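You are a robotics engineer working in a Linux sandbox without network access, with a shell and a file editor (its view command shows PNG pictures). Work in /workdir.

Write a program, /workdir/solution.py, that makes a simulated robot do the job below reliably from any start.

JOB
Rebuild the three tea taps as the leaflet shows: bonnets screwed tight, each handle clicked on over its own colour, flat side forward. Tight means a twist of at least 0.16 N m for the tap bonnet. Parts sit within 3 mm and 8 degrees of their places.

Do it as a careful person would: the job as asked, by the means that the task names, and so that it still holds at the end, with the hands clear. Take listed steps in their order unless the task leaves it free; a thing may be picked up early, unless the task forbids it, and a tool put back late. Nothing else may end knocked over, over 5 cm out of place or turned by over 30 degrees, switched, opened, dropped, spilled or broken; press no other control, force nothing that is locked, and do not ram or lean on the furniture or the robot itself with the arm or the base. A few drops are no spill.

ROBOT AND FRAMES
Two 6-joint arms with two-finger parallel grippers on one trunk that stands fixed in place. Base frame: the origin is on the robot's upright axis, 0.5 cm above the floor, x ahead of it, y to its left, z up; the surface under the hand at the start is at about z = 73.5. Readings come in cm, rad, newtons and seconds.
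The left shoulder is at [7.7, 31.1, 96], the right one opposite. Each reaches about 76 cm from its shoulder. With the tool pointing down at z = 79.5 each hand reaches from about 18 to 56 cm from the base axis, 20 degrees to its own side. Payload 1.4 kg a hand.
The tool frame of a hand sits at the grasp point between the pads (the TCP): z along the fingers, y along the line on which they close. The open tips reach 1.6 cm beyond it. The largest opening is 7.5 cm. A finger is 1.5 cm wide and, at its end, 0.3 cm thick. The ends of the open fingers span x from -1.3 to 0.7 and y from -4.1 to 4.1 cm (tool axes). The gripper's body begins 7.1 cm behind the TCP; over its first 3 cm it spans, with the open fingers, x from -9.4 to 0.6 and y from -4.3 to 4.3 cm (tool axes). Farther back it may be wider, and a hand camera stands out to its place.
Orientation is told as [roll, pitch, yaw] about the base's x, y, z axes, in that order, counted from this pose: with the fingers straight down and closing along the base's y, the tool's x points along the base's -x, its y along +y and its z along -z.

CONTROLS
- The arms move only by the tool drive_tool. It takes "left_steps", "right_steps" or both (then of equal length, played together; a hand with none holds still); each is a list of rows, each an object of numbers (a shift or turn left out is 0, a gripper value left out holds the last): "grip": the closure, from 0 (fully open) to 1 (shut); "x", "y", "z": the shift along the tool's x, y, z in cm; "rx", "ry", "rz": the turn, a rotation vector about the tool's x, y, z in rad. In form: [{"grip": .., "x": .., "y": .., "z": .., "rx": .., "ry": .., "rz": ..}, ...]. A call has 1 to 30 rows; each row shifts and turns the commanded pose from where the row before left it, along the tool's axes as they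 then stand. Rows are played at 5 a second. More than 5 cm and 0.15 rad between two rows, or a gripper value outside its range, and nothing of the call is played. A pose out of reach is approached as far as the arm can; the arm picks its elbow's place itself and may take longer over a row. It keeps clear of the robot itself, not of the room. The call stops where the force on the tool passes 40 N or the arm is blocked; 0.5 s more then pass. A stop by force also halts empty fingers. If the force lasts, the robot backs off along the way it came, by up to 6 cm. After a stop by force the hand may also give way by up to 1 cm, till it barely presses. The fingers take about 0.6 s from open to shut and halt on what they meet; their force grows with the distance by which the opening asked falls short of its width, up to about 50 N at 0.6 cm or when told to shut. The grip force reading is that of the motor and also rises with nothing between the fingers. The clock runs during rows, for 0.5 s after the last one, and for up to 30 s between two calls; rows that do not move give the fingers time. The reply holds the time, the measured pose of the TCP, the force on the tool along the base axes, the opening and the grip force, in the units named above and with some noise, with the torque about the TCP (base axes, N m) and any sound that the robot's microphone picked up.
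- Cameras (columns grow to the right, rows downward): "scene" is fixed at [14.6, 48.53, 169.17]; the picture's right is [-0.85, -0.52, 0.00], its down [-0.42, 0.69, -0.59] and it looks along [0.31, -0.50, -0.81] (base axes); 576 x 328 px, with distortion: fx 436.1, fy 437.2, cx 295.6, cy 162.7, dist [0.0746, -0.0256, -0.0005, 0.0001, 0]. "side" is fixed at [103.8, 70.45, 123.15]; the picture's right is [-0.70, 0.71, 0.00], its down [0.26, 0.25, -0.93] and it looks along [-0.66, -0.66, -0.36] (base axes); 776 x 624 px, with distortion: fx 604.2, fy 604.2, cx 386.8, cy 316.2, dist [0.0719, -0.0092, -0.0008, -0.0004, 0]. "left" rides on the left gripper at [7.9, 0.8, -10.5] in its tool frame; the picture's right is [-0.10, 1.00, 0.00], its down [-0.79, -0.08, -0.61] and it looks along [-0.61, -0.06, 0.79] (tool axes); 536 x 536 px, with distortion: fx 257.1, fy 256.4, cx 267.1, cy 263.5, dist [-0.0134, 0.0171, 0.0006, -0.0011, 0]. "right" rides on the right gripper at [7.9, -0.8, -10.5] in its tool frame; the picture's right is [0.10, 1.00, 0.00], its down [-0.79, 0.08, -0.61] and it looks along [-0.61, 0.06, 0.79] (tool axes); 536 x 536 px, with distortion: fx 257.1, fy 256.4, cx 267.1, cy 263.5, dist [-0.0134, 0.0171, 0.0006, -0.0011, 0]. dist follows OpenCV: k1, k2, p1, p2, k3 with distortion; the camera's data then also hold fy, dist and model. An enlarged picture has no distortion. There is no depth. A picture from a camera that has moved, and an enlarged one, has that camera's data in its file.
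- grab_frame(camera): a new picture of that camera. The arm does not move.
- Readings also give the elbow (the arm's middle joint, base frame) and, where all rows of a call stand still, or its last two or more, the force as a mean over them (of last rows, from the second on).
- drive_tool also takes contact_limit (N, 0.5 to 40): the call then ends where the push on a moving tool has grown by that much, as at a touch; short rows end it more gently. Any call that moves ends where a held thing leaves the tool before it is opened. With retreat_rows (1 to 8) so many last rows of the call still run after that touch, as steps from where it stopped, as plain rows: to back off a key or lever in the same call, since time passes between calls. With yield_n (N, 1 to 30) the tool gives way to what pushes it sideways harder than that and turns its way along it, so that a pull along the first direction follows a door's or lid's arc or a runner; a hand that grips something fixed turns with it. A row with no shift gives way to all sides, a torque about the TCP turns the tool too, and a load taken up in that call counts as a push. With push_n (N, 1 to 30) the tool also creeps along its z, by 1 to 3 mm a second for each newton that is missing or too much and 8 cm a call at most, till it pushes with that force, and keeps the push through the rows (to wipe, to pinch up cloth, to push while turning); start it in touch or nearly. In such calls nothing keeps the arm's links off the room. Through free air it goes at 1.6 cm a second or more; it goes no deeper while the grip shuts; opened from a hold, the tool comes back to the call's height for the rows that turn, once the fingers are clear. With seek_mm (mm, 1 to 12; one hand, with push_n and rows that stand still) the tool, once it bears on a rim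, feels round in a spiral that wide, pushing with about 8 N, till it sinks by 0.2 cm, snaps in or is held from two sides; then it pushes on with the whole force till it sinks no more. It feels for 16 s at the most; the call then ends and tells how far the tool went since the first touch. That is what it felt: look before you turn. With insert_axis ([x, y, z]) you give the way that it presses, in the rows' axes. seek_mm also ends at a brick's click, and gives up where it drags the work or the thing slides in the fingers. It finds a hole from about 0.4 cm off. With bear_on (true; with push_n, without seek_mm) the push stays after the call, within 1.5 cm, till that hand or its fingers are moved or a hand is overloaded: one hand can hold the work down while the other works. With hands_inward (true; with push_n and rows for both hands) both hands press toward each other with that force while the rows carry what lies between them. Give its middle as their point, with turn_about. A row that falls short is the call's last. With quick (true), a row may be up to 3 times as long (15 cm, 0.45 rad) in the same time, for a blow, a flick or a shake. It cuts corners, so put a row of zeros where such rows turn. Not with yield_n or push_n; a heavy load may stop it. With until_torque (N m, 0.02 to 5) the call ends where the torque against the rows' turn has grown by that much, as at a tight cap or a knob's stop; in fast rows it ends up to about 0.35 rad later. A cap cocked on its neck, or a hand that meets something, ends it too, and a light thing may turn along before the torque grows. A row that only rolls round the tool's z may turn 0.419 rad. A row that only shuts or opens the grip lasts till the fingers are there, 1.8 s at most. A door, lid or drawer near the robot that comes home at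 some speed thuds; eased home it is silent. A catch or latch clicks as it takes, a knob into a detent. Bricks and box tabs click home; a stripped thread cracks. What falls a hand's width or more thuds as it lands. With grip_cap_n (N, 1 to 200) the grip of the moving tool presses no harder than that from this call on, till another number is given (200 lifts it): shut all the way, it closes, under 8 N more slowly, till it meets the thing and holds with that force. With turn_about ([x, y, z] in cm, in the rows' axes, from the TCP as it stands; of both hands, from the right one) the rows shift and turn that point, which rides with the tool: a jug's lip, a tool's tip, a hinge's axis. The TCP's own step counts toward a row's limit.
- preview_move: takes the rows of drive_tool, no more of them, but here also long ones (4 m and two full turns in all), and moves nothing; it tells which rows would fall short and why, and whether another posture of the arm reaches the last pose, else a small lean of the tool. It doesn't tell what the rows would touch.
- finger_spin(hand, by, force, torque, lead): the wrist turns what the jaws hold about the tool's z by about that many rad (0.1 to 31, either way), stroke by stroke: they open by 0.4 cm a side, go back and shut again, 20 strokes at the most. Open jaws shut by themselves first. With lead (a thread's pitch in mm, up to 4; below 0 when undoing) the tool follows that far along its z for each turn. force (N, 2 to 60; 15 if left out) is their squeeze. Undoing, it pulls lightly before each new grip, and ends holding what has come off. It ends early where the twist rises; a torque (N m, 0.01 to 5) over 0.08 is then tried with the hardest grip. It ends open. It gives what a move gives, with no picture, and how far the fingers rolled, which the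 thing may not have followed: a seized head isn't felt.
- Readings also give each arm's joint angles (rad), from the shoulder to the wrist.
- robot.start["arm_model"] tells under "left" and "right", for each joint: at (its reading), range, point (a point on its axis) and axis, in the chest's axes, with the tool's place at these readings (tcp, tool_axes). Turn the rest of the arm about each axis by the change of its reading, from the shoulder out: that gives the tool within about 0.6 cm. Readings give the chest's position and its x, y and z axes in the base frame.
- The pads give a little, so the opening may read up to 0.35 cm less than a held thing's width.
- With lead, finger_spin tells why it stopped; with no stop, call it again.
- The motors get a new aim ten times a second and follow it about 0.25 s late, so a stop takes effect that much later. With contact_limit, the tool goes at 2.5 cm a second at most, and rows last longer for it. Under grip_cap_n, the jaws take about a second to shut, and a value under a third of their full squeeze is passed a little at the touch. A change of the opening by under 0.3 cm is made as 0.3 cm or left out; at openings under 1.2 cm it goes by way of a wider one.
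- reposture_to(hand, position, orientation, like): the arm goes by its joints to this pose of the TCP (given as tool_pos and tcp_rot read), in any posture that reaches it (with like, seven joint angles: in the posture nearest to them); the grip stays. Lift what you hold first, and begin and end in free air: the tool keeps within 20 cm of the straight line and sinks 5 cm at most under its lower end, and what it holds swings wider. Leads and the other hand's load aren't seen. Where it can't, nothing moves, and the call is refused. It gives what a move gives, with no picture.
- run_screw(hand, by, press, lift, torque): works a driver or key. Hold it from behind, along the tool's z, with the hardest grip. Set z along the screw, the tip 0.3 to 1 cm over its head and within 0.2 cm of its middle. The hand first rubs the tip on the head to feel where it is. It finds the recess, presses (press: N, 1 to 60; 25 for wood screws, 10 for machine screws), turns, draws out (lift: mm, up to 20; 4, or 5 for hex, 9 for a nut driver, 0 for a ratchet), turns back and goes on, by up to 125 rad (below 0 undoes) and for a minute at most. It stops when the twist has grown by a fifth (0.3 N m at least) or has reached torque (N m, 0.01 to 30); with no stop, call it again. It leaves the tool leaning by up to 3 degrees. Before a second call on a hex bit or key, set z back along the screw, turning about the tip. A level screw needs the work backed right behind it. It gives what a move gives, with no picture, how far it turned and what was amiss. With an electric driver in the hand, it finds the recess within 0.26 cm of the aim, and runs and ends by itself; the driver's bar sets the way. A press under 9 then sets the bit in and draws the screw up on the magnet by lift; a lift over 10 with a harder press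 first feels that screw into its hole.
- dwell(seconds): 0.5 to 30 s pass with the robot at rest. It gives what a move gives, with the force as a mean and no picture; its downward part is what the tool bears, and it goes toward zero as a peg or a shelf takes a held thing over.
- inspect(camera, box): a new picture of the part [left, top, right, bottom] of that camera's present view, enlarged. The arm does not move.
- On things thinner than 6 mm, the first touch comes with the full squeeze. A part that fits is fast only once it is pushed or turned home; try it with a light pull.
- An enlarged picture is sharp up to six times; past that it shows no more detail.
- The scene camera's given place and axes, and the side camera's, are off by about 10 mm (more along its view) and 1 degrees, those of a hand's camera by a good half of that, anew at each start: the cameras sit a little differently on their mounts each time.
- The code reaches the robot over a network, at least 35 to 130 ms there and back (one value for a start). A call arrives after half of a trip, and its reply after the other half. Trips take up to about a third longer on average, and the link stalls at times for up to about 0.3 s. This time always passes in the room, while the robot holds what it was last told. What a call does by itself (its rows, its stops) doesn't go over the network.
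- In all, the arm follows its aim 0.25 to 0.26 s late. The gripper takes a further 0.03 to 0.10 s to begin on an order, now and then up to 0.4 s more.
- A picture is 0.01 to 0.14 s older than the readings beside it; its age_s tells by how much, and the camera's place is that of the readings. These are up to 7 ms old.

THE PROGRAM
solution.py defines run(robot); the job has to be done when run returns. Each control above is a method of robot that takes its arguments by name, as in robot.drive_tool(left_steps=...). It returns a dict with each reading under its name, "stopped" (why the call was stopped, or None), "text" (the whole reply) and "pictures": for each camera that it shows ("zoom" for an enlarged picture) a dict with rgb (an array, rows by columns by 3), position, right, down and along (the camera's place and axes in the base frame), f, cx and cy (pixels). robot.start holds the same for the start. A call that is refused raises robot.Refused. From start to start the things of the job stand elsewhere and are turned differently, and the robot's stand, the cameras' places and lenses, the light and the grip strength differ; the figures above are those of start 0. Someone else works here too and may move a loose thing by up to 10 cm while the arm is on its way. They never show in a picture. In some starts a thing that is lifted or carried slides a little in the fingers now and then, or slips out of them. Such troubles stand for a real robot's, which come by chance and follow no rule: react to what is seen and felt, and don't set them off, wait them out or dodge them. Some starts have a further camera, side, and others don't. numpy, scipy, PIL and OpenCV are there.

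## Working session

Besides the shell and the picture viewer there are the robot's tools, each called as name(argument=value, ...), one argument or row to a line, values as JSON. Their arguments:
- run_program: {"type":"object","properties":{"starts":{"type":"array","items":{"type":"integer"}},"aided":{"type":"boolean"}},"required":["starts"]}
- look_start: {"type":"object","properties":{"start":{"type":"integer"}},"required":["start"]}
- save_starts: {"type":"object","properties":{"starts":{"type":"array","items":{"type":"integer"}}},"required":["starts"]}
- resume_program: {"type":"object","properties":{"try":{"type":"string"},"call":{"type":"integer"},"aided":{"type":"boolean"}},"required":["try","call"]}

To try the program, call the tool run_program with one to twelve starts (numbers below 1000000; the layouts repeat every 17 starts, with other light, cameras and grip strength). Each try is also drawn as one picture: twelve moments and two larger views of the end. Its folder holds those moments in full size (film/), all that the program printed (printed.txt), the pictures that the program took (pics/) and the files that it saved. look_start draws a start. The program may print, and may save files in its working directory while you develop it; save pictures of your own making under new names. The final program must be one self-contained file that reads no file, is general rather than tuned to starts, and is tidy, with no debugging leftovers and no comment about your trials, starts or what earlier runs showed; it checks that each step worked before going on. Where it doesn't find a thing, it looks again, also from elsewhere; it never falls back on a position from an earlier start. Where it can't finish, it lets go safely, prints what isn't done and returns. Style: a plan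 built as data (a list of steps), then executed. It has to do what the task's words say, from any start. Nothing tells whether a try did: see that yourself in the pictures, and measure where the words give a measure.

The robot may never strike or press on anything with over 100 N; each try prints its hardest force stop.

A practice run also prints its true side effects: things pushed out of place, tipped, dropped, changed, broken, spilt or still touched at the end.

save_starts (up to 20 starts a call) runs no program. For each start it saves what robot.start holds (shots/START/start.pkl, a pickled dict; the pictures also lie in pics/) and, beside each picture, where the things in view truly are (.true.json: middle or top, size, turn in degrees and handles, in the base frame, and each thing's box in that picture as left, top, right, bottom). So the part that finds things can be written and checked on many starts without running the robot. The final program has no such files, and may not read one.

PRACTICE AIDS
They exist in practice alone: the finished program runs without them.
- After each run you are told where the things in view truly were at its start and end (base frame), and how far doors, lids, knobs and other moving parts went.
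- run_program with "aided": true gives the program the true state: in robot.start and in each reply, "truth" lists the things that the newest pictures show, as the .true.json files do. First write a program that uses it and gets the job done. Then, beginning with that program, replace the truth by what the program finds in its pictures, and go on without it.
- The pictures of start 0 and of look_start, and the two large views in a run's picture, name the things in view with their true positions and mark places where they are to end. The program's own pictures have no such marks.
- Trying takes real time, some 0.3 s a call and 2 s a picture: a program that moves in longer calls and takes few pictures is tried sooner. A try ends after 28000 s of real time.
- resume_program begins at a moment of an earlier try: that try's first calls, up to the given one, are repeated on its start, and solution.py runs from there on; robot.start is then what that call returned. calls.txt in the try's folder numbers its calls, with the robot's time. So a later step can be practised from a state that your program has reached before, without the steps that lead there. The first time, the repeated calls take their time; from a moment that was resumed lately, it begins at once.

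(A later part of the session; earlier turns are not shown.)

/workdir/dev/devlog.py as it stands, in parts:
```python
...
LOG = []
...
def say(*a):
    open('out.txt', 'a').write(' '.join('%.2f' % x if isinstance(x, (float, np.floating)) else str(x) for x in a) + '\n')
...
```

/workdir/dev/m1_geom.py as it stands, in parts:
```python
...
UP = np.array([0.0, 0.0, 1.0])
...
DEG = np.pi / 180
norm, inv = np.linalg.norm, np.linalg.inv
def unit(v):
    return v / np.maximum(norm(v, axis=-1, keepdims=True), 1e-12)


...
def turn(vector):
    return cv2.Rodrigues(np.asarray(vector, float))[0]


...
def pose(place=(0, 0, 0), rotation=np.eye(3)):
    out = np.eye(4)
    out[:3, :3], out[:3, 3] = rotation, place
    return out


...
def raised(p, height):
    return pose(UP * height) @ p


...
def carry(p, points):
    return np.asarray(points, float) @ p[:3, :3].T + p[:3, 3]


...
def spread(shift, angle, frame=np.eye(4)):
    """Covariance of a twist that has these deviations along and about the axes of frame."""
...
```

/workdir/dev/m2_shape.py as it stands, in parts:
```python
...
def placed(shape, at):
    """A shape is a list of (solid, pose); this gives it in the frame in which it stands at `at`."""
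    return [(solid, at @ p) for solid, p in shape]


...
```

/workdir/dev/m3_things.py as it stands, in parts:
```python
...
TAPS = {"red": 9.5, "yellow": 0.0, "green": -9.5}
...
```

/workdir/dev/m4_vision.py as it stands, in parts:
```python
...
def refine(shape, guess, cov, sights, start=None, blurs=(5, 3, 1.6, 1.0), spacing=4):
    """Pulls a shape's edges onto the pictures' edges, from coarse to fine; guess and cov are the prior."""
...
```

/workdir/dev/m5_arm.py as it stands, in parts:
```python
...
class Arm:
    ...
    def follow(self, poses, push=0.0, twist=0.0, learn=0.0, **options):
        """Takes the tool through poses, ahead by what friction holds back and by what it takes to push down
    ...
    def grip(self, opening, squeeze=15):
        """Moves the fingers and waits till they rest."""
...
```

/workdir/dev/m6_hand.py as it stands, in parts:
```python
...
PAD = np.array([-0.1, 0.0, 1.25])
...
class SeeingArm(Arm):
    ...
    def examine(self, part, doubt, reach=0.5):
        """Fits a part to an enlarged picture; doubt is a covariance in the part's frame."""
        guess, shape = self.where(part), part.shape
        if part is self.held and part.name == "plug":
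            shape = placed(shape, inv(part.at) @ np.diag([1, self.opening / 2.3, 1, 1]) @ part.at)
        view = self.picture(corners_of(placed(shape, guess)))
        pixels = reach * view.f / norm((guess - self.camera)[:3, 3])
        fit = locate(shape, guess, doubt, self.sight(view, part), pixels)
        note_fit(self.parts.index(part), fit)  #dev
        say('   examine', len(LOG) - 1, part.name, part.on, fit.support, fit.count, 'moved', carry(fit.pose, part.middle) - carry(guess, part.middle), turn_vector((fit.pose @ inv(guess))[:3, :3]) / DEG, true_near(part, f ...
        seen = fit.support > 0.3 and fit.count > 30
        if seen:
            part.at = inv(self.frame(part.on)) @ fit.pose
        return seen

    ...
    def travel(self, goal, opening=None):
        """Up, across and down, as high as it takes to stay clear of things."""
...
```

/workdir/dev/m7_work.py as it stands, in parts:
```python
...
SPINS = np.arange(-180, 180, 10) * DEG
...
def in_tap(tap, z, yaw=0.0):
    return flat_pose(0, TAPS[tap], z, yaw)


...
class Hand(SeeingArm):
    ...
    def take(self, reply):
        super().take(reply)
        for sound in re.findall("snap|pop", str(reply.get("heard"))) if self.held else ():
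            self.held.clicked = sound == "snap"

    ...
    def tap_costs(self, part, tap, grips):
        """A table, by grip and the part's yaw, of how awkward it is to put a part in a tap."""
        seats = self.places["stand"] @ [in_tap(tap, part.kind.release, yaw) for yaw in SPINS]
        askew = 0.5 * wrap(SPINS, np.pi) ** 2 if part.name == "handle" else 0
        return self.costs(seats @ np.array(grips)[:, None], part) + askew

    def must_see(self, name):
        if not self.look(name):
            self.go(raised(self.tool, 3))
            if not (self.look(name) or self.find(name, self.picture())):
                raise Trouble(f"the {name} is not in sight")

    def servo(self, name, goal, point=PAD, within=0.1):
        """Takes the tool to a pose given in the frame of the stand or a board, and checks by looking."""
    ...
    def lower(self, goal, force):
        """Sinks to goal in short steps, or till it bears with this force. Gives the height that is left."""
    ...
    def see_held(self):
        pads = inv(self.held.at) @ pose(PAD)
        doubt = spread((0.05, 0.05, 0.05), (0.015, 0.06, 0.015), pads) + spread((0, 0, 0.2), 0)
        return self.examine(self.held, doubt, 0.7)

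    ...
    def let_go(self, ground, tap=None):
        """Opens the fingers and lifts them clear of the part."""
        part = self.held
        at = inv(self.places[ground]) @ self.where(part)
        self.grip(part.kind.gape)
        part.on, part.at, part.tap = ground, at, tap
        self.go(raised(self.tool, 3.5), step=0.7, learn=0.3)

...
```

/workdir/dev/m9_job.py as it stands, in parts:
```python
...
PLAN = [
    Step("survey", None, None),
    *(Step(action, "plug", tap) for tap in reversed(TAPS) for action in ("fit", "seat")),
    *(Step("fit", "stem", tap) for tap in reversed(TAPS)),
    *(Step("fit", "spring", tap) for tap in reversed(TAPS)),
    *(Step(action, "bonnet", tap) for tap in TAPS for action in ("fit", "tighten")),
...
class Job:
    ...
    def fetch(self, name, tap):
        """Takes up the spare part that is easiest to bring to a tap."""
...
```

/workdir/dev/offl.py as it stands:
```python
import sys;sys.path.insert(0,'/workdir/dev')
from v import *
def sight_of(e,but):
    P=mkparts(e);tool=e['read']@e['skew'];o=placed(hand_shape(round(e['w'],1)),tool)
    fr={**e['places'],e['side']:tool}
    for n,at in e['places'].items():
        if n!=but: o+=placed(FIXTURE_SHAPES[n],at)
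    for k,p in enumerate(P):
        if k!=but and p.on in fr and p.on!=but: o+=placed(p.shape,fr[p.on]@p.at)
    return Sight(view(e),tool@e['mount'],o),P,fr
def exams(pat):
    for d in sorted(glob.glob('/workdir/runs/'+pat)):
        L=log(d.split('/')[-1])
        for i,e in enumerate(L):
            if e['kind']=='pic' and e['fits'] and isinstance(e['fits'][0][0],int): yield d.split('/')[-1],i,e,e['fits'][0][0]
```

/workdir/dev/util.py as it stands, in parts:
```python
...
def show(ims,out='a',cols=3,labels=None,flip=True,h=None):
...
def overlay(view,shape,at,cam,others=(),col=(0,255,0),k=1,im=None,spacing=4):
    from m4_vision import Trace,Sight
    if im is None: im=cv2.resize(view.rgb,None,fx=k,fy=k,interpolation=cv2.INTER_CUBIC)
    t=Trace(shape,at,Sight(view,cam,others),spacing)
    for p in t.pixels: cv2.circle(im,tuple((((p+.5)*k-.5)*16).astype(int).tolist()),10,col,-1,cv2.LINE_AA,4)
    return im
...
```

run_program(
  starts=[2,5,6],
  aided=true,
)

```text
start 2: the program ran to its end; ended at 284 s after 185 calls; force stops 0; side effects: none; picture: runs/013_start2/film.png
truly, at the start (base frame, cm): rubber seat plug middle [45.9, 28.8, 75.9], turned -92.0 degrees; white stem middle [51.9, 28.6, 76.5], turned -92.0 degrees; steel spring middle [57.9, 28.5, 75.9], turned -92.0 degrees; rubber seat plug middle [45.7, 23.3, 75.9], turned -92.0 degrees; white stem middle [51.7, 23.1, 76.5], turned -92.0 degrees; steel spring middle [57.7, 23.0, 75.9], turned -92.0 degrees; rubber seat plug middle [45.6, 17.8, 75.9], turned -92.0 degrees; white stem middle [51.6, 17.6, 76.5], turned -92.0 degrees; steel spring middle [57.6, 17.5, 75.9], turned -92.0 degrees; tap bonnet middle [54.0, -26.3, 76.0], turned -103.0 degrees; red tap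 handle middle [62.0, -33.8, 77.7], turned -103.0 degrees; tap bonnet middle [52.7, -31.6, 76.0], turned -103.0 degrees; yellow tap handle middle [60.7, -39.1, 77.7], turned -103.0 degrees; tap bonnet middle [51.5, -37.0, 76.0], turned -103.0 degrees; green tap handle middle [63.2, -28.4, 77.7], turned -103.0 degrees; kitchen roll middle [62.8, 43.0, 85.2], turned -93.0 degrees
truly, at the end (base frame, cm): rubber seat plug middle [50.8, -6.4, 83.6], turned -154.0 degrees; white stem middle [51.9, 28.6, 76.5], turned -92.0 degrees; steel spring middle [57.9, 28.5, 75.9], turned -92.0 degrees; rubber seat plug middle [51.2, 3.1, 83.5], turned -138.0 degrees; white stem middle [51.7, 23.1, 76.5], turned -92.0 degrees; steel spring middle [57.7, 23.0, 75.9], turned -92.0 degrees; rubber seat plug middle [50.4, -15.9, 83.9], turned -152.0 degrees; white stem middle [51.6, 17.6, 76.5], turned -92.0 degrees; steel spring middle [57.6, 17.5, 75.9], turned -92.0 degrees; tap bonnet middle [54.0, -26.3, 76.0], turned -103.0 degrees; red tap handle middle [62.0, -33.8, 77.7], turned -103.0 degrees; tap bonnet middle [52.7, -31.6, 76.0], turned -103.0 degrees; yellow tap handle middle [60.7, -39.1, 77.7], turned -103.0 degrees; tap bonnet middle [51.5, -37.0, 76.0], turned -103.0 degrees; green tap handle middle [63.2, -28.4, 77.7], turned -103.0 degrees; blue drain board middle [51.7, 23.1, 74.3], turned -92.0 degrees
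Not done: 0

start 5: the program ran to its end; ended at 369 s after 249 calls; force stops 0; side effects: none; picture: runs/013_start5/film.png
truly, at the start (base frame, cm): rubber seat plug middle [47.5, 31.9, 76.7], turned -85.0 degrees; white stem middle [53.5, 32.4, 77.3], turned -85.0 degrees; steel spring middle [59.5, 33.0, 76.7], turned -85.0 degrees; rubber seat plug middle [48.1, 26.4, 76.7], turned -85.0 degrees; white stem middle [54.0, 27.0, 77.3], turned -85.0 degrees; steel spring middle [60.0, 27.6, 76.7], turned -85.0 degrees; rubber seat plug middle [48.6, 20.9, 76.7], turned -85.0 degrees; white stem middle [54.6, 21.5, 77.3], turned -85.0 degrees; steel spring middle [60.5, 22.1, 76.7], turned -85.0 degrees; tap bonnet middle [42.3, -24.4, 76.8], turned -100.0 degrees; red tap handle middle [50.8, -31.4, 78.5], turned -100.0 degrees; tap bonnet middle [41.4, -29.8, 76.8], turned -100.0 degrees; yellow tap handle middle [49.8, -36.8, 78.5], turned -100.0 degrees; tap bonnet middle [40.5, -35.2, 76.8], turned -100.0 degrees; green tap handle middle [51.7, -26.0, 78.5], turned -100.0 degrees; kitchen roll middle [55.3, 48.6, 86.0], turned -87.0 degrees
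truly, at the end (base frame, cm): rubber seat plug middle [48.2, 7.6, 84.7], turned -92.0 degrees; white stem middle [53.5, 32.4, 77.3], turned -85.0 degrees; steel spring middle [59.5, 33.0, 76.7], turned -85.0 degrees; rubber seat plug middle [48.7, -1.9, 84.1], turned -137.0 degrees; white stem middle [54.0, 27.0, 77.3], turned -85.0 degrees; steel spring middle [60.0, 27.6, 76.7], turned -85.0 degrees; rubber seat plug middle [49.3, -11.4, 84.7], turned -114.0 degrees; white stem middle [54.6, 21.5, 77.3], turned -85.0 degrees; steel spring middle [60.5, 22.1, 76.7], turned -85.0 degrees; tap bonnet middle [42.3, -24.4, 76.8], turned -100.0 degrees; red tap handle middle [50.8, -31.4, 78.5], turned -100.0 degrees; tap bonnet middle [41.4, -29.8, 76.8], turned -100.0 degrees; yellow tap handle middle [49.8, -36.8, 78.5], turned -100.0 degrees; tap bonnet middle [40.5, -35.2, 76.8], turned -100.0 degrees; green tap handle middle [51.7, -26.0, 78.5], turned -100.0 degrees; blue peg board middle [46.3, -30.6, 75.4], turned -100.0 degrees
Not done: 0

start 6: the program ran to its end; ended at 349 s after 236 calls; force stops 0; side effects: none; picture: runs/013_start6/film.png
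truly, at the start (base frame, cm): rubber seat plug middle [38.6, 32.7, 76.7], turned -70.0 degrees; white stem middle [44.3, 34.7, 77.3], turned -70.0 degrees; steel spring middle [49.9, 36.7, 76.7], turned -70.0 degrees; rubber seat plug middle [40.4, 27.5, 76.7], turned -70.0 degrees; white stem middle [46.1, 29.5, 77.3], turned -70.0 degrees; steel spring middle [51.7, 31.5, 76.7], turned -70.0 degrees; rubber seat plug middle [42.3, 22.3, 76.7], turned -70.0 degrees; white stem middle [47.9, 24.3, 77.3], turned -70.0 degrees; steel spring middle [53.6, 26.4, 76.7], turned -70.0 degrees; tap bonnet middle [44.8, -21.1, 76.8], turned -93.0 degrees; red tap handle middle [54.0, -27.0, 78.5], turned -93.0 degrees; tap bonnet middle [44.5, -26.6, 76.8], turned -93.0 degrees; yellow tap handle middle [53.8, -32.5, 78.5], turned -93.0 degrees; tap bonnet middle [44.3, -32.1, 76.8], turned -93.0 degrees; green tap handle middle [54.3, -21.5, 78.5], turned -93.0 degrees; kitchen roll middle [55.3, 50.3, 86.0], turned -87.0 degrees
truly, at the end (base frame, cm): rubber seat plug middle [48.1, 9.4, 84.8], turned -82.0 degrees; white stem middle [44.3, 34.7, 77.3], turned -70.0 degrees; steel spring middle [49.9, 36.7, 76.7], turned -70.0 degrees; rubber seat plug middle [48.7, 0.0, 82.5], turned -128.0 degrees; white stem middle [46.1, 29.5, 77.3], turned -70.0 degrees; steel spring middle [51.7, 31.5, 76.7], turned -70.0 degrees; rubber seat plug middle [49.1, -9.6, 84.7], turned -103.0 degrees; white stem middle [47.9, 24.3, 77.3], turned -70.0 degrees; steel spring middle [53.6, 26.3, 76.7], turned -70.0 degrees; tap bonnet middle [44.8, -21.1, 76.8], turned -93.0 degrees; red tap handle middle [54.0, -27.0, 78.5], turned -93.0 degrees; tap bonnet middle [44.5, -26.6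, 76.8], turned -93.0 degrees; yellow tap handle middle [53.8, -32.5, 78.5], turned -93.0 degrees; tap bonnet middle [44.3, -32.1, 76.8], turned -93.0 degrees; green tap handle middle [54.3, -21.5, 78.5], turned -93.0 degrees; blue drain board middle [46.1, 29.5, 75.1], turned -70.0 degrees
Not done: 0
```

```bash
cd /workdir; grep -hE '^(P |STEP|TROU|Trace)' runs/013*/out.txt | tr -d ',[]' | sed 's/\.0 / /g'
```

```text
STEP 0 call 0 survey None None attempt 0
STEP 1 call 10 fit plug green attempt 0
P lowered 0.34 2.11 50.4 -15.9 83.9 -156.00 2
P open 50.4 -15.9 83.9 -156.00 2
P wait 50.4 -15.9 83.9 -156.00 2
P 1 2.07 50.4 -15.9 83.9 -156.00 2 -> 50.4 -15.9 83.9 -156.00 2
P 2 2.06 50.4 -15.9 83.9 -155.00 2 -> 50.4 -15.9 83.9 -155.00 2
P 3 2.06 50.4 -16 83.9 -154.00 2 -> 50.4 -16 83.9 -154.00 2
P 4 2.11 50.4 -16 83.9 -153.00 2 -> 50.4 -16 83.9 -153.00 2
P 5 2.14 50.4 -16 83.9 -153.00 2 -> 50.4 -16 83.9 -153.00 2
P 6 2.18 50.4 -15.9 83.9 -152.00 2 -> 50.4 -15.9 83.9 -152.00 2
P 7 2.18 50.4 -15.9 83.9 -152.00 3 -> 50.4 -15.9 83.9 -152.00 3
P 8 2.24 50.4 -15.9 83.9 -152.00 3 -> 50.4 -15.9 83.9 -152.00 3
P 9 2.19 50.4 -15.9 83.9 -152.00 3 -> 50.4 -15.9 83.9 -152.00 3
P 10 2.24 50.4 -15.9 83.9 -152.00 3 -> 50.4 -15.9 83.9 -152.00 3
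P 11 2.16 50.4 -15.9 83.9 -152.00 3 -> 50.4 -15.9 83.9 -152.00 3
P 12 2.19 50.4 -15.9 83.9 -152.00 3 -> 50.4 -15.9 83.9 -152.00 3
STEP 2 call 106 fit plug yellow attempt 0
P lowered 0.92 2.19 51 -6.6 84.5 -155.00 0
P open 50.8 -6.4 83.7 -154.00 18
P wait 50.8 -6.4 83.7 -154.00 18
STEP 3 call 141 fit plug red attempt 0
P lowered 0.85 2.01 51.5 2.8 84.4 -134.00 1
P open 51.2 3.1 83.5 -138.00 20
P wait 51.2 3.1 83.5 -138.00 20
STEP 0 call 0 survey None None attempt 0
STEP 1 call 11 fit plug green attempt 0
P lowered 0.26 2.08 49.4 -11.3 84.7 -138.00 0
P open 49.4 -11.4 84.7 -138.00 1
P wait 49.4 -11.4 84.7 -138.00 1
P 1 2.00 49.4 -11.4 84.7 -134.00 1 -> 49.4 -11.4 84.7 -134.00 1
P 2 2.11 49.3 -11.4 84.7 -133.00 0 -> 49.3 -11.4 84.7 -133.00 0
P 3 2.05 49.3 -11.4 84.7 -129.00 0 -> 49.4 -11.4 84.7 -129.00 0
P 4 2.08 49.4 -11.4 84.7 -126.00 0 -> 49.4 -11.4 84.7 -126.00 0
P 5 2.08 49.4 -11.4 84.7 -122.00 1 -> 49.4 -11.4 84.7 -122.00 1
P 6 2.05 49.3 -11.4 84.7 -118.00 1 -> 49.3 -11.4 84.7 -118.00 1
P 7 2.08 49.3 -11.4 84.7 -116.00 1 -> 49.3 -11.4 84.7 -116.00 1
P 8 2.11 49.3 -11.4 84.7 -116.00 0 -> 49.3 -11.4 84.7 -116.00 0
P 9 2.13 49.3 -11.4 84.7 -115.00 1 -> 49.3 -11.4 84.7 -115.00 1
P 10 2.13 49.3 -11.4 84.7 -114.00 1 -> 49.3 -11.4 84.7 -114.00 1
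P 11 2.00 49.3 -11.4 84.7 -114.00 1 -> 49.3 -11.4 84.7 -114.00 1
P 12 1.04 49.3 -11.4 84.7 -114.00 2 -> 49.3 -11.4 84.7 -114.00 2
STEP 2 call 114 fit plug yellow attempt 0
P lowered 0.77 2.08 48.8 -2 85.2 -139.00 0
P open 48.8 -2 84.7 -139.00 0
P wait 48.8 -2 84.7 -139.00 0
P 1 2.11 48.8 -1.9 84.7 -138.00 1 -> 48.8 -1.9 84.7 -138.00 1
STEP 3 call 152 fit plug red attempt 0
P lowered 0.56 2.00 48.3 7.5 84.9 -138.00 0
P open 48.3 7.5 84.7 -138.00 0
P wait 48.3 7.5 84.7 -138.00 0
P 1 2.00 48.2 7.6 84.7 -135.00 0 -> 48.2 7.6 84.7 -135.00 0
P 2 2.00 48.2 7.6 84.7 -131.00 0 -> 48.2 7.6 84.7 -131.00 0
P 3 2.00 48.2 7.6 84.7 -127.00 1 -> 48.2 7.6 84.7 -127.00 1
P 4 2.00 48.2 7.6 84.7 -123.00 1 -> 48.2 7.6 84.7 -123.00 1
P 5 2.00 48.2 7.6 84.7 -119.00 1 -> 48.2 7.6 84.7 -119.00 1
P 6 2.00 48.2 7.6 84.7 -115.00 1 -> 48.2 7.6 84.7 -115.00 1
P 7 2.00 48.2 7.6 84.7 -111.00 1 -> 48.2 7.6 84.7 -111.00 1
P 8 2.00 48.2 7.6 84.7 -107.00 1 -> 48.2 7.6 84.7 -107.00 1
P 9 2.00 48.2 7.6 84.7 -103.00 1 -> 48.2 7.6 84.7 -103.00 1
P 10 2.00 48.2 7.6 84.7 -100.00 2 -> 48.2 7.6 84.7 -100.00 2
P 11 2.00 48.2 7.6 84.7 -96.00 2 -> 48.2 7.6 84.7 -96.00 2
P 12 2.00 48.2 7.6 84.7 -92.00 2 -> 48.2 7.6 84.7 -92.00 2
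STEP 0 call 0 survey None None attempt 0
STEP 1 call 10 fit plug green attempt 0
P lowered 0.22 2.15 49.1 -9.6 84.7 -118.00 0
P open 49.1 -9.6 84.7 -118.00 0
P wait 49.1 -9.6 84.7 -118.00 0
P 1 2.15 49.1 -9.6 84.7 -115.00 1 -> 49.1 -9.6 84.7 -115.00 1
P 2 2.17 49.1 -9.6 84.7 -115.00 1 -> 49.1 -9.6 84.7 -115.00 1
P 3 2.17 49.1 -9.6 84.7 -111.00 1 -> 49.1 -9.6 84.7 -111.00 1
P 4 2.22 49.1 -9.6 84.7 -111.00 1 -> 49.1 -9.6 84.7 -111.00 1
P 5 2.17 49.1 -9.6 84.7 -110.00 1 -> 49.1 -9.6 84.7 -110.00 1
P 6 2.17 49.1 -9.6 84.7 -110.00 1 -> 49.1 -9.6 84.7 -110.00 2
P 7 2.15 49.1 -9.6 84.7 -108.00 2 -> 49.1 -9.6 84.7 -108.00 2
P 8 2.13 49.1 -9.6 84.7 -108.00 2 -> 49.1 -9.6 84.7 -108.00 2
P 9 2.11 49.1 -9.6 84.7 -108.00 2 -> 49.1 -9.6 84.7 -108.00 2
P 10 2.03 49.1 -9.6 84.7 -107.00 2 -> 49.1 -9.6 84.7 -107.00 2
P 11 2.05 49.1 -9.6 84.7 -106.00 2 -> 49.1 -9.6 84.7 -106.00 2
P 12 2.07 49.1 -9.6 84.7 -103.00 3 -> 49.1 -9.6 84.7 -103.00 3
STEP 2 call 101 fit plug yellow attempt 0
P lowered -0.06 2.03 48.7 0 84.3 -129.00 1
P open 48.7 0 82.5 -128.00 0
P wait 48.7 0 82.5 -128.00 0
STEP 3 call 135 fit plug red attempt 0
P lowered 0.33 1.96 48.1 9.4 84.7 -128.00 0
P open 48.1 9.4 84.7 -128.00 0
P wait 48.1 9.4 84.7 -128.00 0
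P 1 1.94 48.1 9.4 84.7 -125.00 0 -> 48.1 9.4 84.7 -125.00 0
P 2 1.94 48.1 9.4 84.7 -121.00 0 -> 48.1 9.4 84.7 -121.00 0
P 3 1.94 48.1 9.4 84.7 -117.00 0 -> 48.1 9.4 84.7 -117.00 0
P 4 1.94 48.1 9.4 84.7 -113.00 0 -> 48.1 9.4 84.7 -113.00 0
P 5 1.94 48.1 9.4 84.7 -109.00 1 -> 48.1 9.4 84.7 -109.00 1
P 6 1.94 48.1 9.4 84.7 -105.00 1 -> 48.1 9.4 84.7 -105.00 1
P 7 1.96 48.1 9.4 84.7 -102.00 1 -> 48.1 9.4 84.7 -102.00 1
P 8 1.96 48.1 9.4 84.8 -97.00 1 -> 48.1 9.4 84.8 -97.00 1
P 9 1.96 48.1 9.4 84.8 -94.00 1 -> 48.1 9.4 84.8 -94.00 1
P 10 1.96 48.1 9.4 84.7 -90.00 2 -> 48.1 9.4 84.7 -90.00 2
P 11 1.96 48.1 9.4 84.8 -86.00 2 -> 48.1 9.4 84.8 -86.00 2
P 12 1.94 48.1 9.4 84.8 -82.00 2 -> 48.1 9.4 84.8 -82.00 2
```

```bash
cd /workdir && cat > /tmp/t1.py <<'EOF'
import sys;sys.path.insert(0,'/workdir/dev')
from offl import *
from m6_hand import PAD
ims=[];lab=[]
for d,i,e,k in exams('013_start[56]'):
    s,P,fr=sight_of(e,k);p=P[k]
    if p.on!=e['side']: continue
    g=fr[p.on]@p.at
    if g[2,3]<80: continue
    pads = inv(p.at) @ pose(PAD)
    doubt = spread((0.05, 0.05, 0.05), (0.015, 0.015, 0.015), pads) + spread((0, 0, 0.2), 0)
    R={}
    for sx in (.92,.96,1,1.04,1.08,1.12,1.16):
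        for sy in (.84,.88,.92,.96,1):
            shape=placed(p.shape, inv(p.at) @ np.diag([1,sy,1,1]) @ p.at)
            a=unit(np.cross(inv(p.at)[:3,1],UP));M=np.eye(4);M[:3,:3]+=(sx-1)*np.outer(a,a)
            shape=placed(shape,M)
            f=refine(shape,e['fits'][0][1],doubt,[s]);R[sx,sy]=(f.support,shape,f)
    b=max(R,key=lambda k:R[k][0]);print(d,i,e['w'],round(e['w']/2.3,2),b,round(R[b][0],2),round(e['fits'][0][2],2))
    if e['w']<2.02: ims.append(overlay(s.view,R[b][1],R[b][2].pose,s.camera,s.others,spacing=12)[100:440,100:440]);lab.append('%s %d'%(d[9:],i))
for d,i in (('012_start4',119),('012_start6',51),('012_start6',127),('012_start2',49)):
    L=log(d)
    while L[i]['kind']!='pic' or not L[i]['zoom']: i-=1
    ims.append(rgb(L[i]));lab.append(d[9:]+' %d'%i)
show(ims,cols=4,labels=lab,h=400)
EOF
OMP_NUM_THREADS=1 python3 /tmp/t1.py
```

```text
013_start5 33 2.08 0.9 (0.92, 0.96) 0.57 0.38
013_start5 42 2.08 0.9 (0.92, 0.96) 0.56 0.37
013_start5 129 2.08 0.9 (1.04, 0.96) 0.54 0.36
013_start5 137 2.08 0.9 (1.04, 0.96) 0.54 0.37
013_start5 167 2.0 0.87 (0.92, 0.88) 0.61 0.42
013_start5 171 2.0 0.87 (0.92, 0.88) 0.55 0.37
013_start6 26 2.15 0.93 (1.08, 0.96) 0.65 0.58
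013_start6 30 2.15 0.93 (1.08, 0.96) 0.63 0.58
013_start6 121 2.03 0.88 (1, 0.96) 0.52 0.34
013_start6 124 2.03 0.88 (1.04, 0.96) 0.52 0.33
013_start6 151 1.96 0.85 (1.04, 0.92) 0.59 0.38
013_start6 154 1.96 0.85 (1.04, 0.92) 0.56 0.36
```

View /workdir/tmp/a.png

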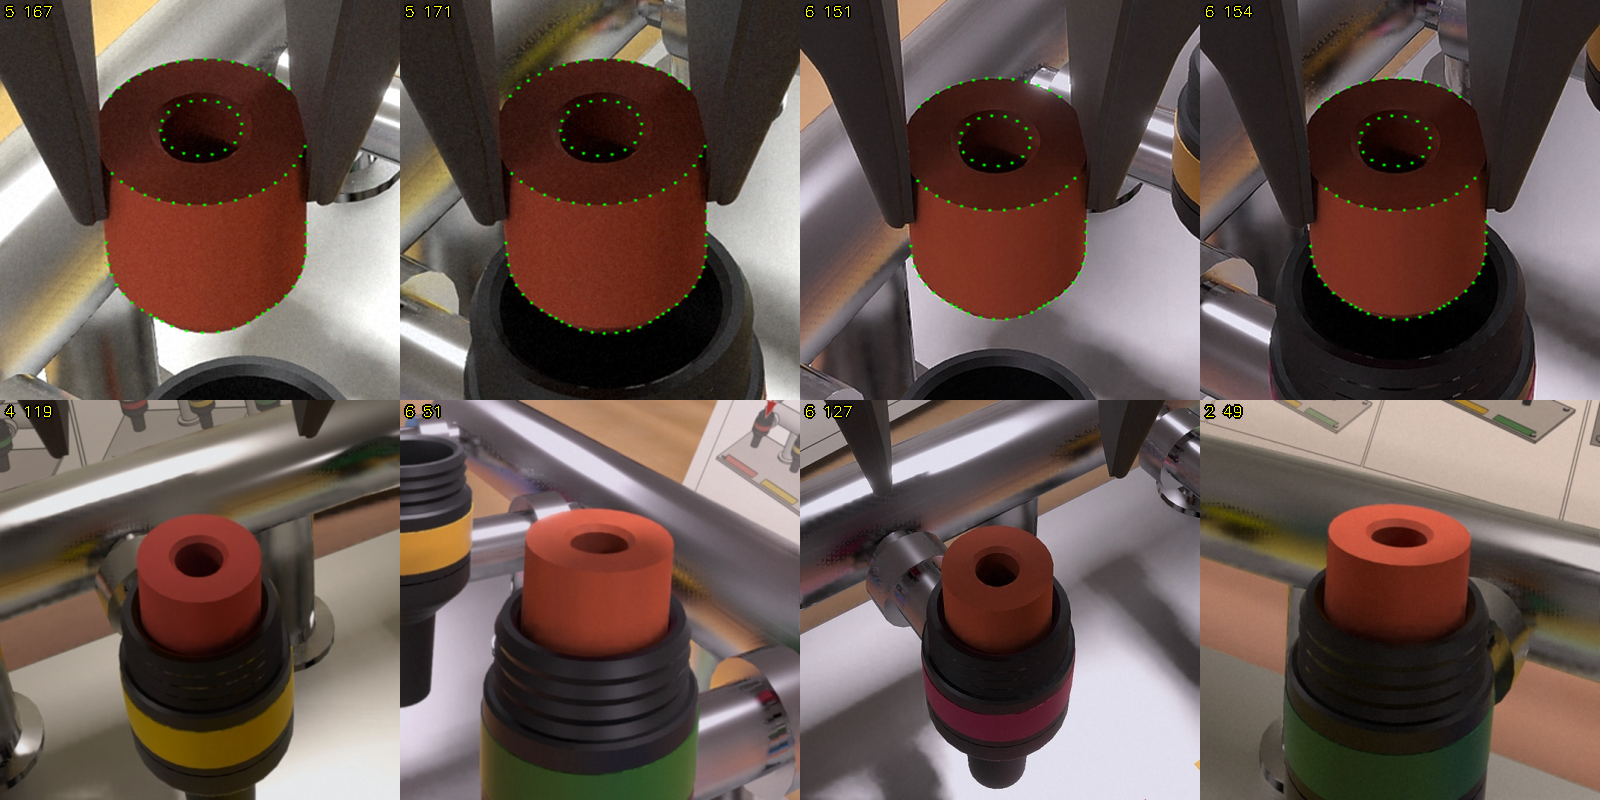

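```bash
cd /workdir && cat > /tmp/t3.py <<'EOF'
import sys;sys.path.insert(0,'/workdir/dev')
from offl import *
def dump(d,a,b,near):
    L=log(d);print(d)
    for i in range(a,b):
        e=L[i];T=[t for t in e.get('truth') or (e.get('r',{}).get('truth')) or [] if 'plug' in t['name'] and norm(np.array(t['centre'][:2])-near)<2]
        print(' ',i,e['kind'][0],*[(t['centre'],t['yaw'],t['tilt']) for t in T],*((e['r']['time'],e['r'][e['side']+'_ft_force'],e['r'][e['side']+'_grip_width']) if e['kind']=='move' else ()))
dump('010_start17',49,54,(50.2,-3.6));dump('010_start17',73,77,(50.2,-3.6))
L=log('009_start0')
k=next(i for i,e in enumerate(L) for t in e.get('truth') or (e.get('r',{}).get('truth')) or [] if 'plug' in t['name'] and abs(t['centre'][1]+3.6)<.3 and t['centre'][2]<82.6)
dump('009_start0',k-10,k+1,(50.2,-3.6))
dump('013_start6',124,134,(48.7,0))
EOF
OMP_NUM_THREADS=1 python3 /tmp/t3.py | tr -d ',[]()'
```

```text
010_start17
  49 p 50.3 -3.6 84.0 -106.0 0
  50 m 50.3 -3.6 84.0 -106.0 0 52.3 -1.4 1.0 -0.6 3.91
  51 m 50.3 -3.6 84.0 -106.0 0 53.4 -1.4 1.1 -0.3 3.91
  52 m 50.3 -3.6 84.0 -106.0 0 55.3 -0.6 0.8 -0.4 3.91
  53 p 50.3 -3.6 84.0 -106.0 0
010_start17
  73 m 50.3 -3.6 84.0 -106.0 0 75.8 -2.7 2.0 -0.4 0.71
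  74 p 50.3 -3.6 84.0 -106.0 0
  75 p 50.3 -3.6 84.0 -106.0 0
  76 m 50.3 -3.7 81.8 -122.0 0 77.9 0.2 0.6 0.0 0.71
009_start0
  45 p 50.1 -3.6 84.7 -109.0 0
  46 m 50.1 -3.7 84.4 -109.0 0 46.3 0.7 -0.1 1.2 2.11
  47 m 50.1 -3.6 84.1 -109.0 0 47.2 -0.8 0.2 -0.4 2.11
  48 m 50.1 -3.6 84.0 -109.0 0 48.0 -1.9 0.9 -0.2 2.11
  49 m 50.2 -3.6 83.6 -109.0 0 48.8 -2.4 1.2 0.3 2.11
  50 m 50.2 -3.6 83.6 -109.0 0 49.7 -2.1 1.5 0.5 2.11
  51 m 50.2 -3.6 83.4 -109.0 0 50.5 -1.2 1.0 1.9 2.11
  52 p 50.2 -3.6 83.4 -109.0 0
  53 p 50.2 -3.6 83.4 -109.0 0
  54 m 50.2 -3.6 83.4 -109.0 0 51.9 0.2 -1.4 2.9 2.11
  55 m 50.2 -3.6 81.5 -117.0 0 53.1 0.4 -0.3 -0.3 3.9
013_start6
  124 p 48.5 -0.1 85.9 -129.0 0
  125 m 48.6 0.1 85.3 -129.0 1 182.7 0.9 -1.0 0.8 2.03
  126 m 48.6 0.0 84.9 -130.0 0 183.5 -1.1 0.4 -0.3 2.03
  127 m 48.7 0.0 84.5 -129.0 1 184.3 -0.5 0.6 0.4 2.03
  128 m 48.7 0.0 84.3 -129.0 1 185.1 -1.0 -1.4 0.0 2.03
  129 m 48.7 0.0 82.5 -128.0 0 186.3 -1.6 0.7 -0.7 2.94
  130 m 48.7 0.0 82.5 -128.0 0 201.9 -0.5 0.5 0.1 2.94
  131 m 48.7 0.0 82.5 -128.0 0 203.7 -0.6 0.4 -0.2 1.35
  132 m 48.7 0.0 82.5 -128.0 0 204.8 -1.0 1.0 -1.3 1.35
  133 m 48.7 0.0 82.5 -128.0 0 205.7 -1.0 0.6 0.4 3.53
```

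```bash
cd /workdir && cat > dev/x4.py <<'EOF'
PLAN[:] = [s for s in PLAN if s.action == 'survey' or (s.action == 'fit' and s.part in('plug', 'stem'))]
ATTEMPTS = 1
def dev_scene(job): pass
Z0 = []
def tr(spot):
    T = [t for t in LOG[-1]['r'].get('truth') or [] if 'plug' in t['name']]
    T = [t for t in T if norm(spot - t['centre']) < 5]
    if not T: return 0, 0, 0
    t = T[0]
    return t['centre'][2] - Z0[0], int(t['yaw']), t['tilt']
def fit(self, name, tap):
    if not Z0: Z0.append(next(t['centre'][2] for t in self.robot.start['truth'] if 'plug' in t['name']) - 1.2)
    for p in self.parts[:3]: p.kind = p.kind._replace(squeeze={'green': 10, 'yellow': 25, 'red': 35}[tap])
    for p in self.parts[3:6]: p.kind = p.kind._replace(squeeze=45, hold=2.2)
    hand = self.fetch(name, tap); part = hand.held; kind = part.kind
    yaw = SPINS[hand.tap_costs(part, tap, [inv(part.at)]).argmin()]
    goal = lambda z, a=0: in_tap(tap, z, yaw + a) @ inv(part.at)
    G = lambda z, a=0: hand.places['stand'] @ goal(z, a)
    clear = 9.7 if name == 'plug' else 12.0
    hand.travel(G(clear + 3))
    hand.must_see("stand"); hand.see_held()
    hand.servo("stand", goal(clear + 0.45), part.at[:3, 3])
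    hand.see_held()
    spot = carry(hand.places['stand'], (0, TAPS[tap], 9))
    def press(z, most):
        push = 0
        for k in range(24):
            left = (hand.tool - G(z))[2, 3]
            if left < 0.08 or push > most: break
            hand.follow([raised(G(z), max(left - 0.3, 0))], push=push)
            say('P  push', int(push), (hand.tool - G(0))[2, 3], int(hand.force[2]), *tr(spot))
            push = push + 2 if left - (hand.tool - G(z))[2, 3] < 0.1 else max(push - 1, 0)
        hand.follow([hand.tool])
    if name == 'stem':
        press(8.9, 16)
    else:
        left = hand.lower(G(8.6), 2)
        say('P lowered', left, hand.opening, *tr(spot))
        if left > 0.3 and tap == 'green':
            part.on = 'stand'
            hand.grip(2.5, kind.squeeze); say('P open', hand.opening, *tr(spot))
            for k in range(6):
                ph = (k + np.linspace(0, 1, 21)[1:]) * np.pi
                hand.follow([pose((0.12 + 0.02 * k) * turn(UP * 4.3 * a)[0]) @ G(9.0, 35 * DEG * np.sin(a)) for a in ph])
                say('P  cage', *tr(spot))
                if tr(spot)[0] < 8: break
            part.on = hand.side
        elif left > 0.3 and tap == 'yellow':
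            r = self.robot.drive_tool(**{hand.side + '_steps': [{}] * 2}, push_n=8, seek_mm=3, insert_axis=(-hand.aim[2, :3]).tolist())
            hand.take(r); hand.aim = hand.read
            say('P  seek', (hand.tool - G(0))[:3, 3], *tr(spot), r['text'][:0], r['stopped'])
            say([l for l in r['text'].split('\n') if 'seek' in l or 'felt' in l or 'touch' in l])
        elif left > 0.3:
            press(8.55, 14)
    hand.let_go('stand', tap); say('P END', *tr(spot)); part.at = in_tap(tap, kind.seat)
Job.fit = fit
EOF
sed -i 's|np.diag(\[1, self.opening / 2.3, 1, 1\])|np.diag([1, min(self.opening + 0.13, 2.3) / 2.3, 1, 1])|' dev/m6_hand.py; python3 dev/build.py x4.py
```

```text
(no output)
```

run_program(
  starts=[2,4,5,6],
  aided=true,
)

```text
start 2: the program ran to its end; ended at 479 s after 361 calls; force stops 0; side effects: none; picture: runs/014_start2/film.png
truly, at the start (base frame, cm): rubber seat plug middle [45.9, 28.8, 75.9], turned -92.0 degrees; white stem middle [51.9, 28.6, 76.5], turned -92.0 degrees; steel spring middle [57.9, 28.5, 75.9], turned -92.0 degrees; rubber seat plug middle [45.7, 23.3, 75.9], turned -92.0 degrees; white stem middle [51.7, 23.1, 76.5], turned -92.0 degrees; steel spring middle [57.7, 23.0, 75.9], turned -92.0 degrees; rubber seat plug middle [45.6, 17.8, 75.9], turned -92.0 degrees; white stem middle [51.6, 17.6, 76.5], turned -92.0 degrees; steel spring middle [57.6, 17.5, 75.9], turned -92.0 degrees; tap bonnet middle [54.0, -26.3, 76.0], turned -103.0 degrees; red tap handle middle [62.0, -33.8, 77.7], turned -103.0 degrees; tap bonnet middle [52.7, -31.6, 76.0], turned -103.0 degrees; yellow tap handle middle [60.7, -39.1, 77.7], turned -103.0 degrees; tap bonnet middle [51.5, -37.0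, 76.0], turned -103.0 degrees; green tap handle middle [63.2, -28.4, 77.7], turned -103.0 degrees; kitchen roll middle [62.8, 43.0, 85.2], turned -93.0 degrees
truly, at the end (base frame, cm): rubber seat plug middle [50.8, -6.5, 83.7], turned -132.0 degrees; white stem middle [49.0, 2.1, 74.9], turned 15.0 degrees; steel spring middle [53.9, 26.3, 75.9], turned -117.0 degrees; rubber seat plug middle [51.3, 3.0, 83.8], turned -110.0 degrees; white stem middle [51.9, 22.7, 76.5], turned -92.0 degrees; steel spring middle [57.8, 22.7, 75.9], turned -91.0 degrees; rubber seat plug middle [50.4, -15.9, 81.9], turned -134.0 degrees; white stem middle [50.5, -15.9, 84.6], turned -114.0 degrees; steel spring middle [57.7, 17.2, 75.9], turned -91.0 degrees; tap bonnet middle [54.0, -26.3, 76.0], turned -103.0 degrees; red tap handle middle [62.0, -33.8, 77.7], turned -103.0 degrees; tap bonnet middle [52.7, -31.6, 76.0], turned -103.0 degrees; yellow tap handle middle [60.7, -39.1, 77.7], turned -103.0 degrees; tap bonnet middle [51.5, -37.0, 76.0], turned -103.0 degrees; green tap handle middle [63.2, -28.4, 77.7], turned -103.0 degrees; blue drain board middle [51.9, 22.8, 74.3], turned -91.0 degrees
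the fingers missed the stem
Not done: 1

start 4: the program ran to its end; ended at 252 s after 189 calls; force stops 0; side effects: none; picture: runs/014_start4/film.png
truly, at the start (base frame, cm): rubber seat plug middle [44.4, 37.3, 76.7], turned -79.0 degrees; white stem middle [50.3, 38.4, 77.4], turned -79.0 degrees; steel spring middle [56.2, 39.6, 76.7], turned -79.0 degrees; rubber seat plug middle [45.5, 31.9, 76.7], turned -79.0 degrees; white stem middle [51.3, 33.0, 77.4], turned -79.0 degrees; steel spring middle [57.2, 34.2, 76.7], turned -79.0 degrees; rubber seat plug middle [46.5, 26.5, 76.7], turned -79.0 degrees; white stem middle [52.4, 27.6, 77.4], turned -79.0 degrees; steel spring middle [58.3, 28.8, 76.7], turned -79.0 degrees; tap bonnet middle [43.3, -18.2, 76.8], turned -71.0 degrees; red tap handle middle [54.0, -20.3, 78.5], turned -71.0 degrees; tap bonnet middle [45.1, -23.4, 76.8], turned -71.0 degrees; yellow tap handle middle [55.9, -25.5, 78.5], turned -71.0 degrees; tap bonnet middle [46.9, -28.6, 76.8], turned -71.0 degrees; green tap handle middle [52.2, -15.1, 78.5], turned -71.0 degrees; blue drain board middle [51.3, 33.0, 75.1], turned -79.0 degrees
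truly, at the end (base frame, cm): rubber seat plug middle [49.8, 13.9, 84.3], turned -122.0 degrees; white stem middle [50.3, 38.4, 77.4], turned -79.0 degrees; steel spring middle [56.2, 39.6, 76.7], turned -79.0 degrees; rubber seat plug middle [48.1, 26.7, 76.7], turned -78.0 degrees; white stem middle [49.9, 13.9, 87.3], turned -110.0 degrees; steel spring middle [57.2, 34.2, 76.7], turned -79.0 degrees; rubber seat plug middle [52.0, -5.0, 82.8], turned -103.0 degrees; white stem middle [52.0, -4.9, 85.4], turned -123.0 degrees; steel spring middle [58.3, 28.8, 76.7], turned -79.0 degrees; tap bonnet middle [43.3, -18.2, 76.8], turned -71.0 degrees; red tap handle middle [54.0, -20.3, 78.5], turned -71.0 degrees; tap bonnet middle [45.1, -23.4, 76.8], turned -71.0 degrees; yellow tap handle middle [55.9, -25.5, 78.5], turned -71.0 degrees; tap bonnet middle [46.9, -28.6, 76.8], turned -71.0 degrees; green tap handle middle [52.2, -15.1, 78.5], turned -71.0 degrees; blue drain board middle [51.3, 33.0, 75.1], turned -79.0 degrees
the plug is not where it was
Not done: 2

start 5: the program ran to its end; ended at 473 s after 406 calls; force stops 0; side effects: none; picture: runs/014_start5/film.png
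truly, at the start (base frame, cm): rubber seat plug middle [47.5, 31.9, 76.7], turned -85.0 degrees; white stem middle [53.5, 32.4, 77.3], turned -85.0 degrees; steel spring middle [59.5, 33.0, 76.7], turned -85.0 degrees; rubber seat plug middle [48.1, 26.4, 76.7], turned -85.0 degrees; white stem middle [54.0, 27.0, 77.3], turned -85.0 degrees; steel spring middle [60.0, 27.6, 76.7], turned -85.0 degrees; rubber seat plug middle [48.6, 20.9, 76.7], turned -85.0 degrees; white stem middle [54.6, 21.5, 77.3], turned -85.0 degrees; steel spring middle [60.5, 22.1, 76.7], turned -85.0 degrees; tap bonnet middle [42.3, -24.4, 76.8], turned -100.0 degrees; red tap handle middle [50.8, -31.4, 78.5], turned -100.0 degrees; tap bonnet middle [41.4, -29.8, 76.8], turned -100.0 degrees; yellow tap handle middle [49.8, -36.8, 78.5], turned -100.0 degrees; tap bonnet middle [40.5, -35.2, 76.8], turned -100.0 degrees; green tap handle middle [51.7, -26.0, 78.5], turned -100.0 degrees; kitchen roll middle [55.3, 48.6, 86.0], turned -87.0 degrees
truly, at the end (base frame, cm): rubber seat plug middle [48.2, 7.6, 83.7], turned -112.0 degrees; white stem middle [44.6, -8.3, 75.4], turned 109.0 degrees; steel spring middle [60.5, 32.8, 76.7], turned -85.0 degrees; rubber seat plug middle [49.5, -1.4, 76.1], turned 166.0 degrees; white stem middle [52.2, -5.1, 75.7], turned -164.0 degrees; steel spring middle [61.0, 27.3, 76.7], turned -85.0 degrees; rubber seat plug middle [49.3, -11.4, 84.7], turned -118.0 degrees; white stem middle [55.5, 21.3, 77.3], turned -85.0 degrees; steel spring middle [61.5, 21.9, 76.7], turned -85.0 degrees; tap bonnet middle [42.3, -24.4, 76.8], turned -100.0 degrees; red tap handle middle [50.8, -31.4, 78.5], turned -100.0 degrees; tap bonnet middle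 [41.4, -29.8, 76.8], turned -100.0 degrees; yellow tap handle middle [49.8, -36.8, 78.5], turned -100.0 degrees; tap bonnet middle [40.5, -35.2, 76.8], turned -100.0 degrees; green tap handle middle [51.7, -26.0, 78.5], turned -100.0 degrees; blue peg board middle [46.3, -30.6, 75.4], turned -100.0 degrees
the fingers missed the stem
Not done: 1

start 6: the program ran to its end; ended at 454 s after 364 calls; force stops 1, the hardest at 40 N; side effects: none; picture: runs/014_start6/film.png
truly, at the start (base frame, cm): rubber seat plug middle [38.6, 32.7, 76.7], turned -70.0 degrees; white stem middle [44.3, 34.7, 77.3], turned -70.0 degrees; steel spring middle [49.9, 36.7, 76.7], turned -70.0 degrees; rubber seat plug middle [40.4, 27.5, 76.7], turned -70.0 degrees; white stem middle [46.1, 29.5, 77.3], turned -70.0 degrees; steel spring middle [51.7, 31.5, 76.7], turned -70.0 degrees; rubber seat plug middle [42.3, 22.3, 76.7], turned -70.0 degrees; white stem middle [47.9, 24.3, 77.3], turned -70.0 degrees; steel spring middle [53.6, 26.4, 76.7], turned -70.0 degrees; tap bonnet middle [44.8, -21.1, 76.8], turned -93.0 degrees; red tap handle middle [54.0, -27.0, 78.5], turned -93.0 degrees; tap bonnet middle [44.5, -26.6, 76.8], turned -93.0 degrees; yellow tap handle middle [53.8, -32.5, 78.5], turned -93.0 degrees; tap bonnet middle [44.3, -32.1, 76.8], turned -93.0 degrees; green tap handle middle [54.3, -21.5, 78.5], turned -93.0 degrees; kitchen roll middle [55.3, 50.3, 86.0], turned -87.0 degrees
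truly, at the end (base frame, cm): rubber seat plug middle [48.1, 9.4, 82.6], turned -106.0 degrees; white stem middle [48.0, 9.4, 85.3], turned -107.0 degrees; steel spring middle [49.9, 36.7, 76.7], turned -70.0 degrees; rubber seat plug middle [48.6, -0.1, 82.9], turned -103.0 degrees; white stem middle [48.6, -0.1, 85.5], turned -117.0 degrees; steel spring middle [51.7, 31.5, 76.7], turned -70.0 degrees; rubber seat plug middle [49.1, -9.6, 84.7], turned -97.0 degrees; white stem middle [46.7, -8.4, 75.7], turned 19.0 degrees; steel spring middle [53.6, 26.3, 76.7], turned -70.0 degrees; tap bonnet middle [44.8, -21.1, 76.8], turned -93.0 degrees; red tap handle middle [54.0, -27.0, 78.5], turned -93.0 degrees; tap bonnet middle [44.5, -26.6, 76.8], turned -93.0 degrees; yellow tap handle middle [53.8, -32.5, 78.5], turned -93.0 degrees; tap bonnet middle [44.3, -32.1, 76.8], turned -93.0 degrees; green tap handle middle [54.3, -21.5, 78.5], turned -93.0 degrees; blue drain board middle [46.1, 29.5, 75.1], turned -70.0 degrees
Not done: 0
```

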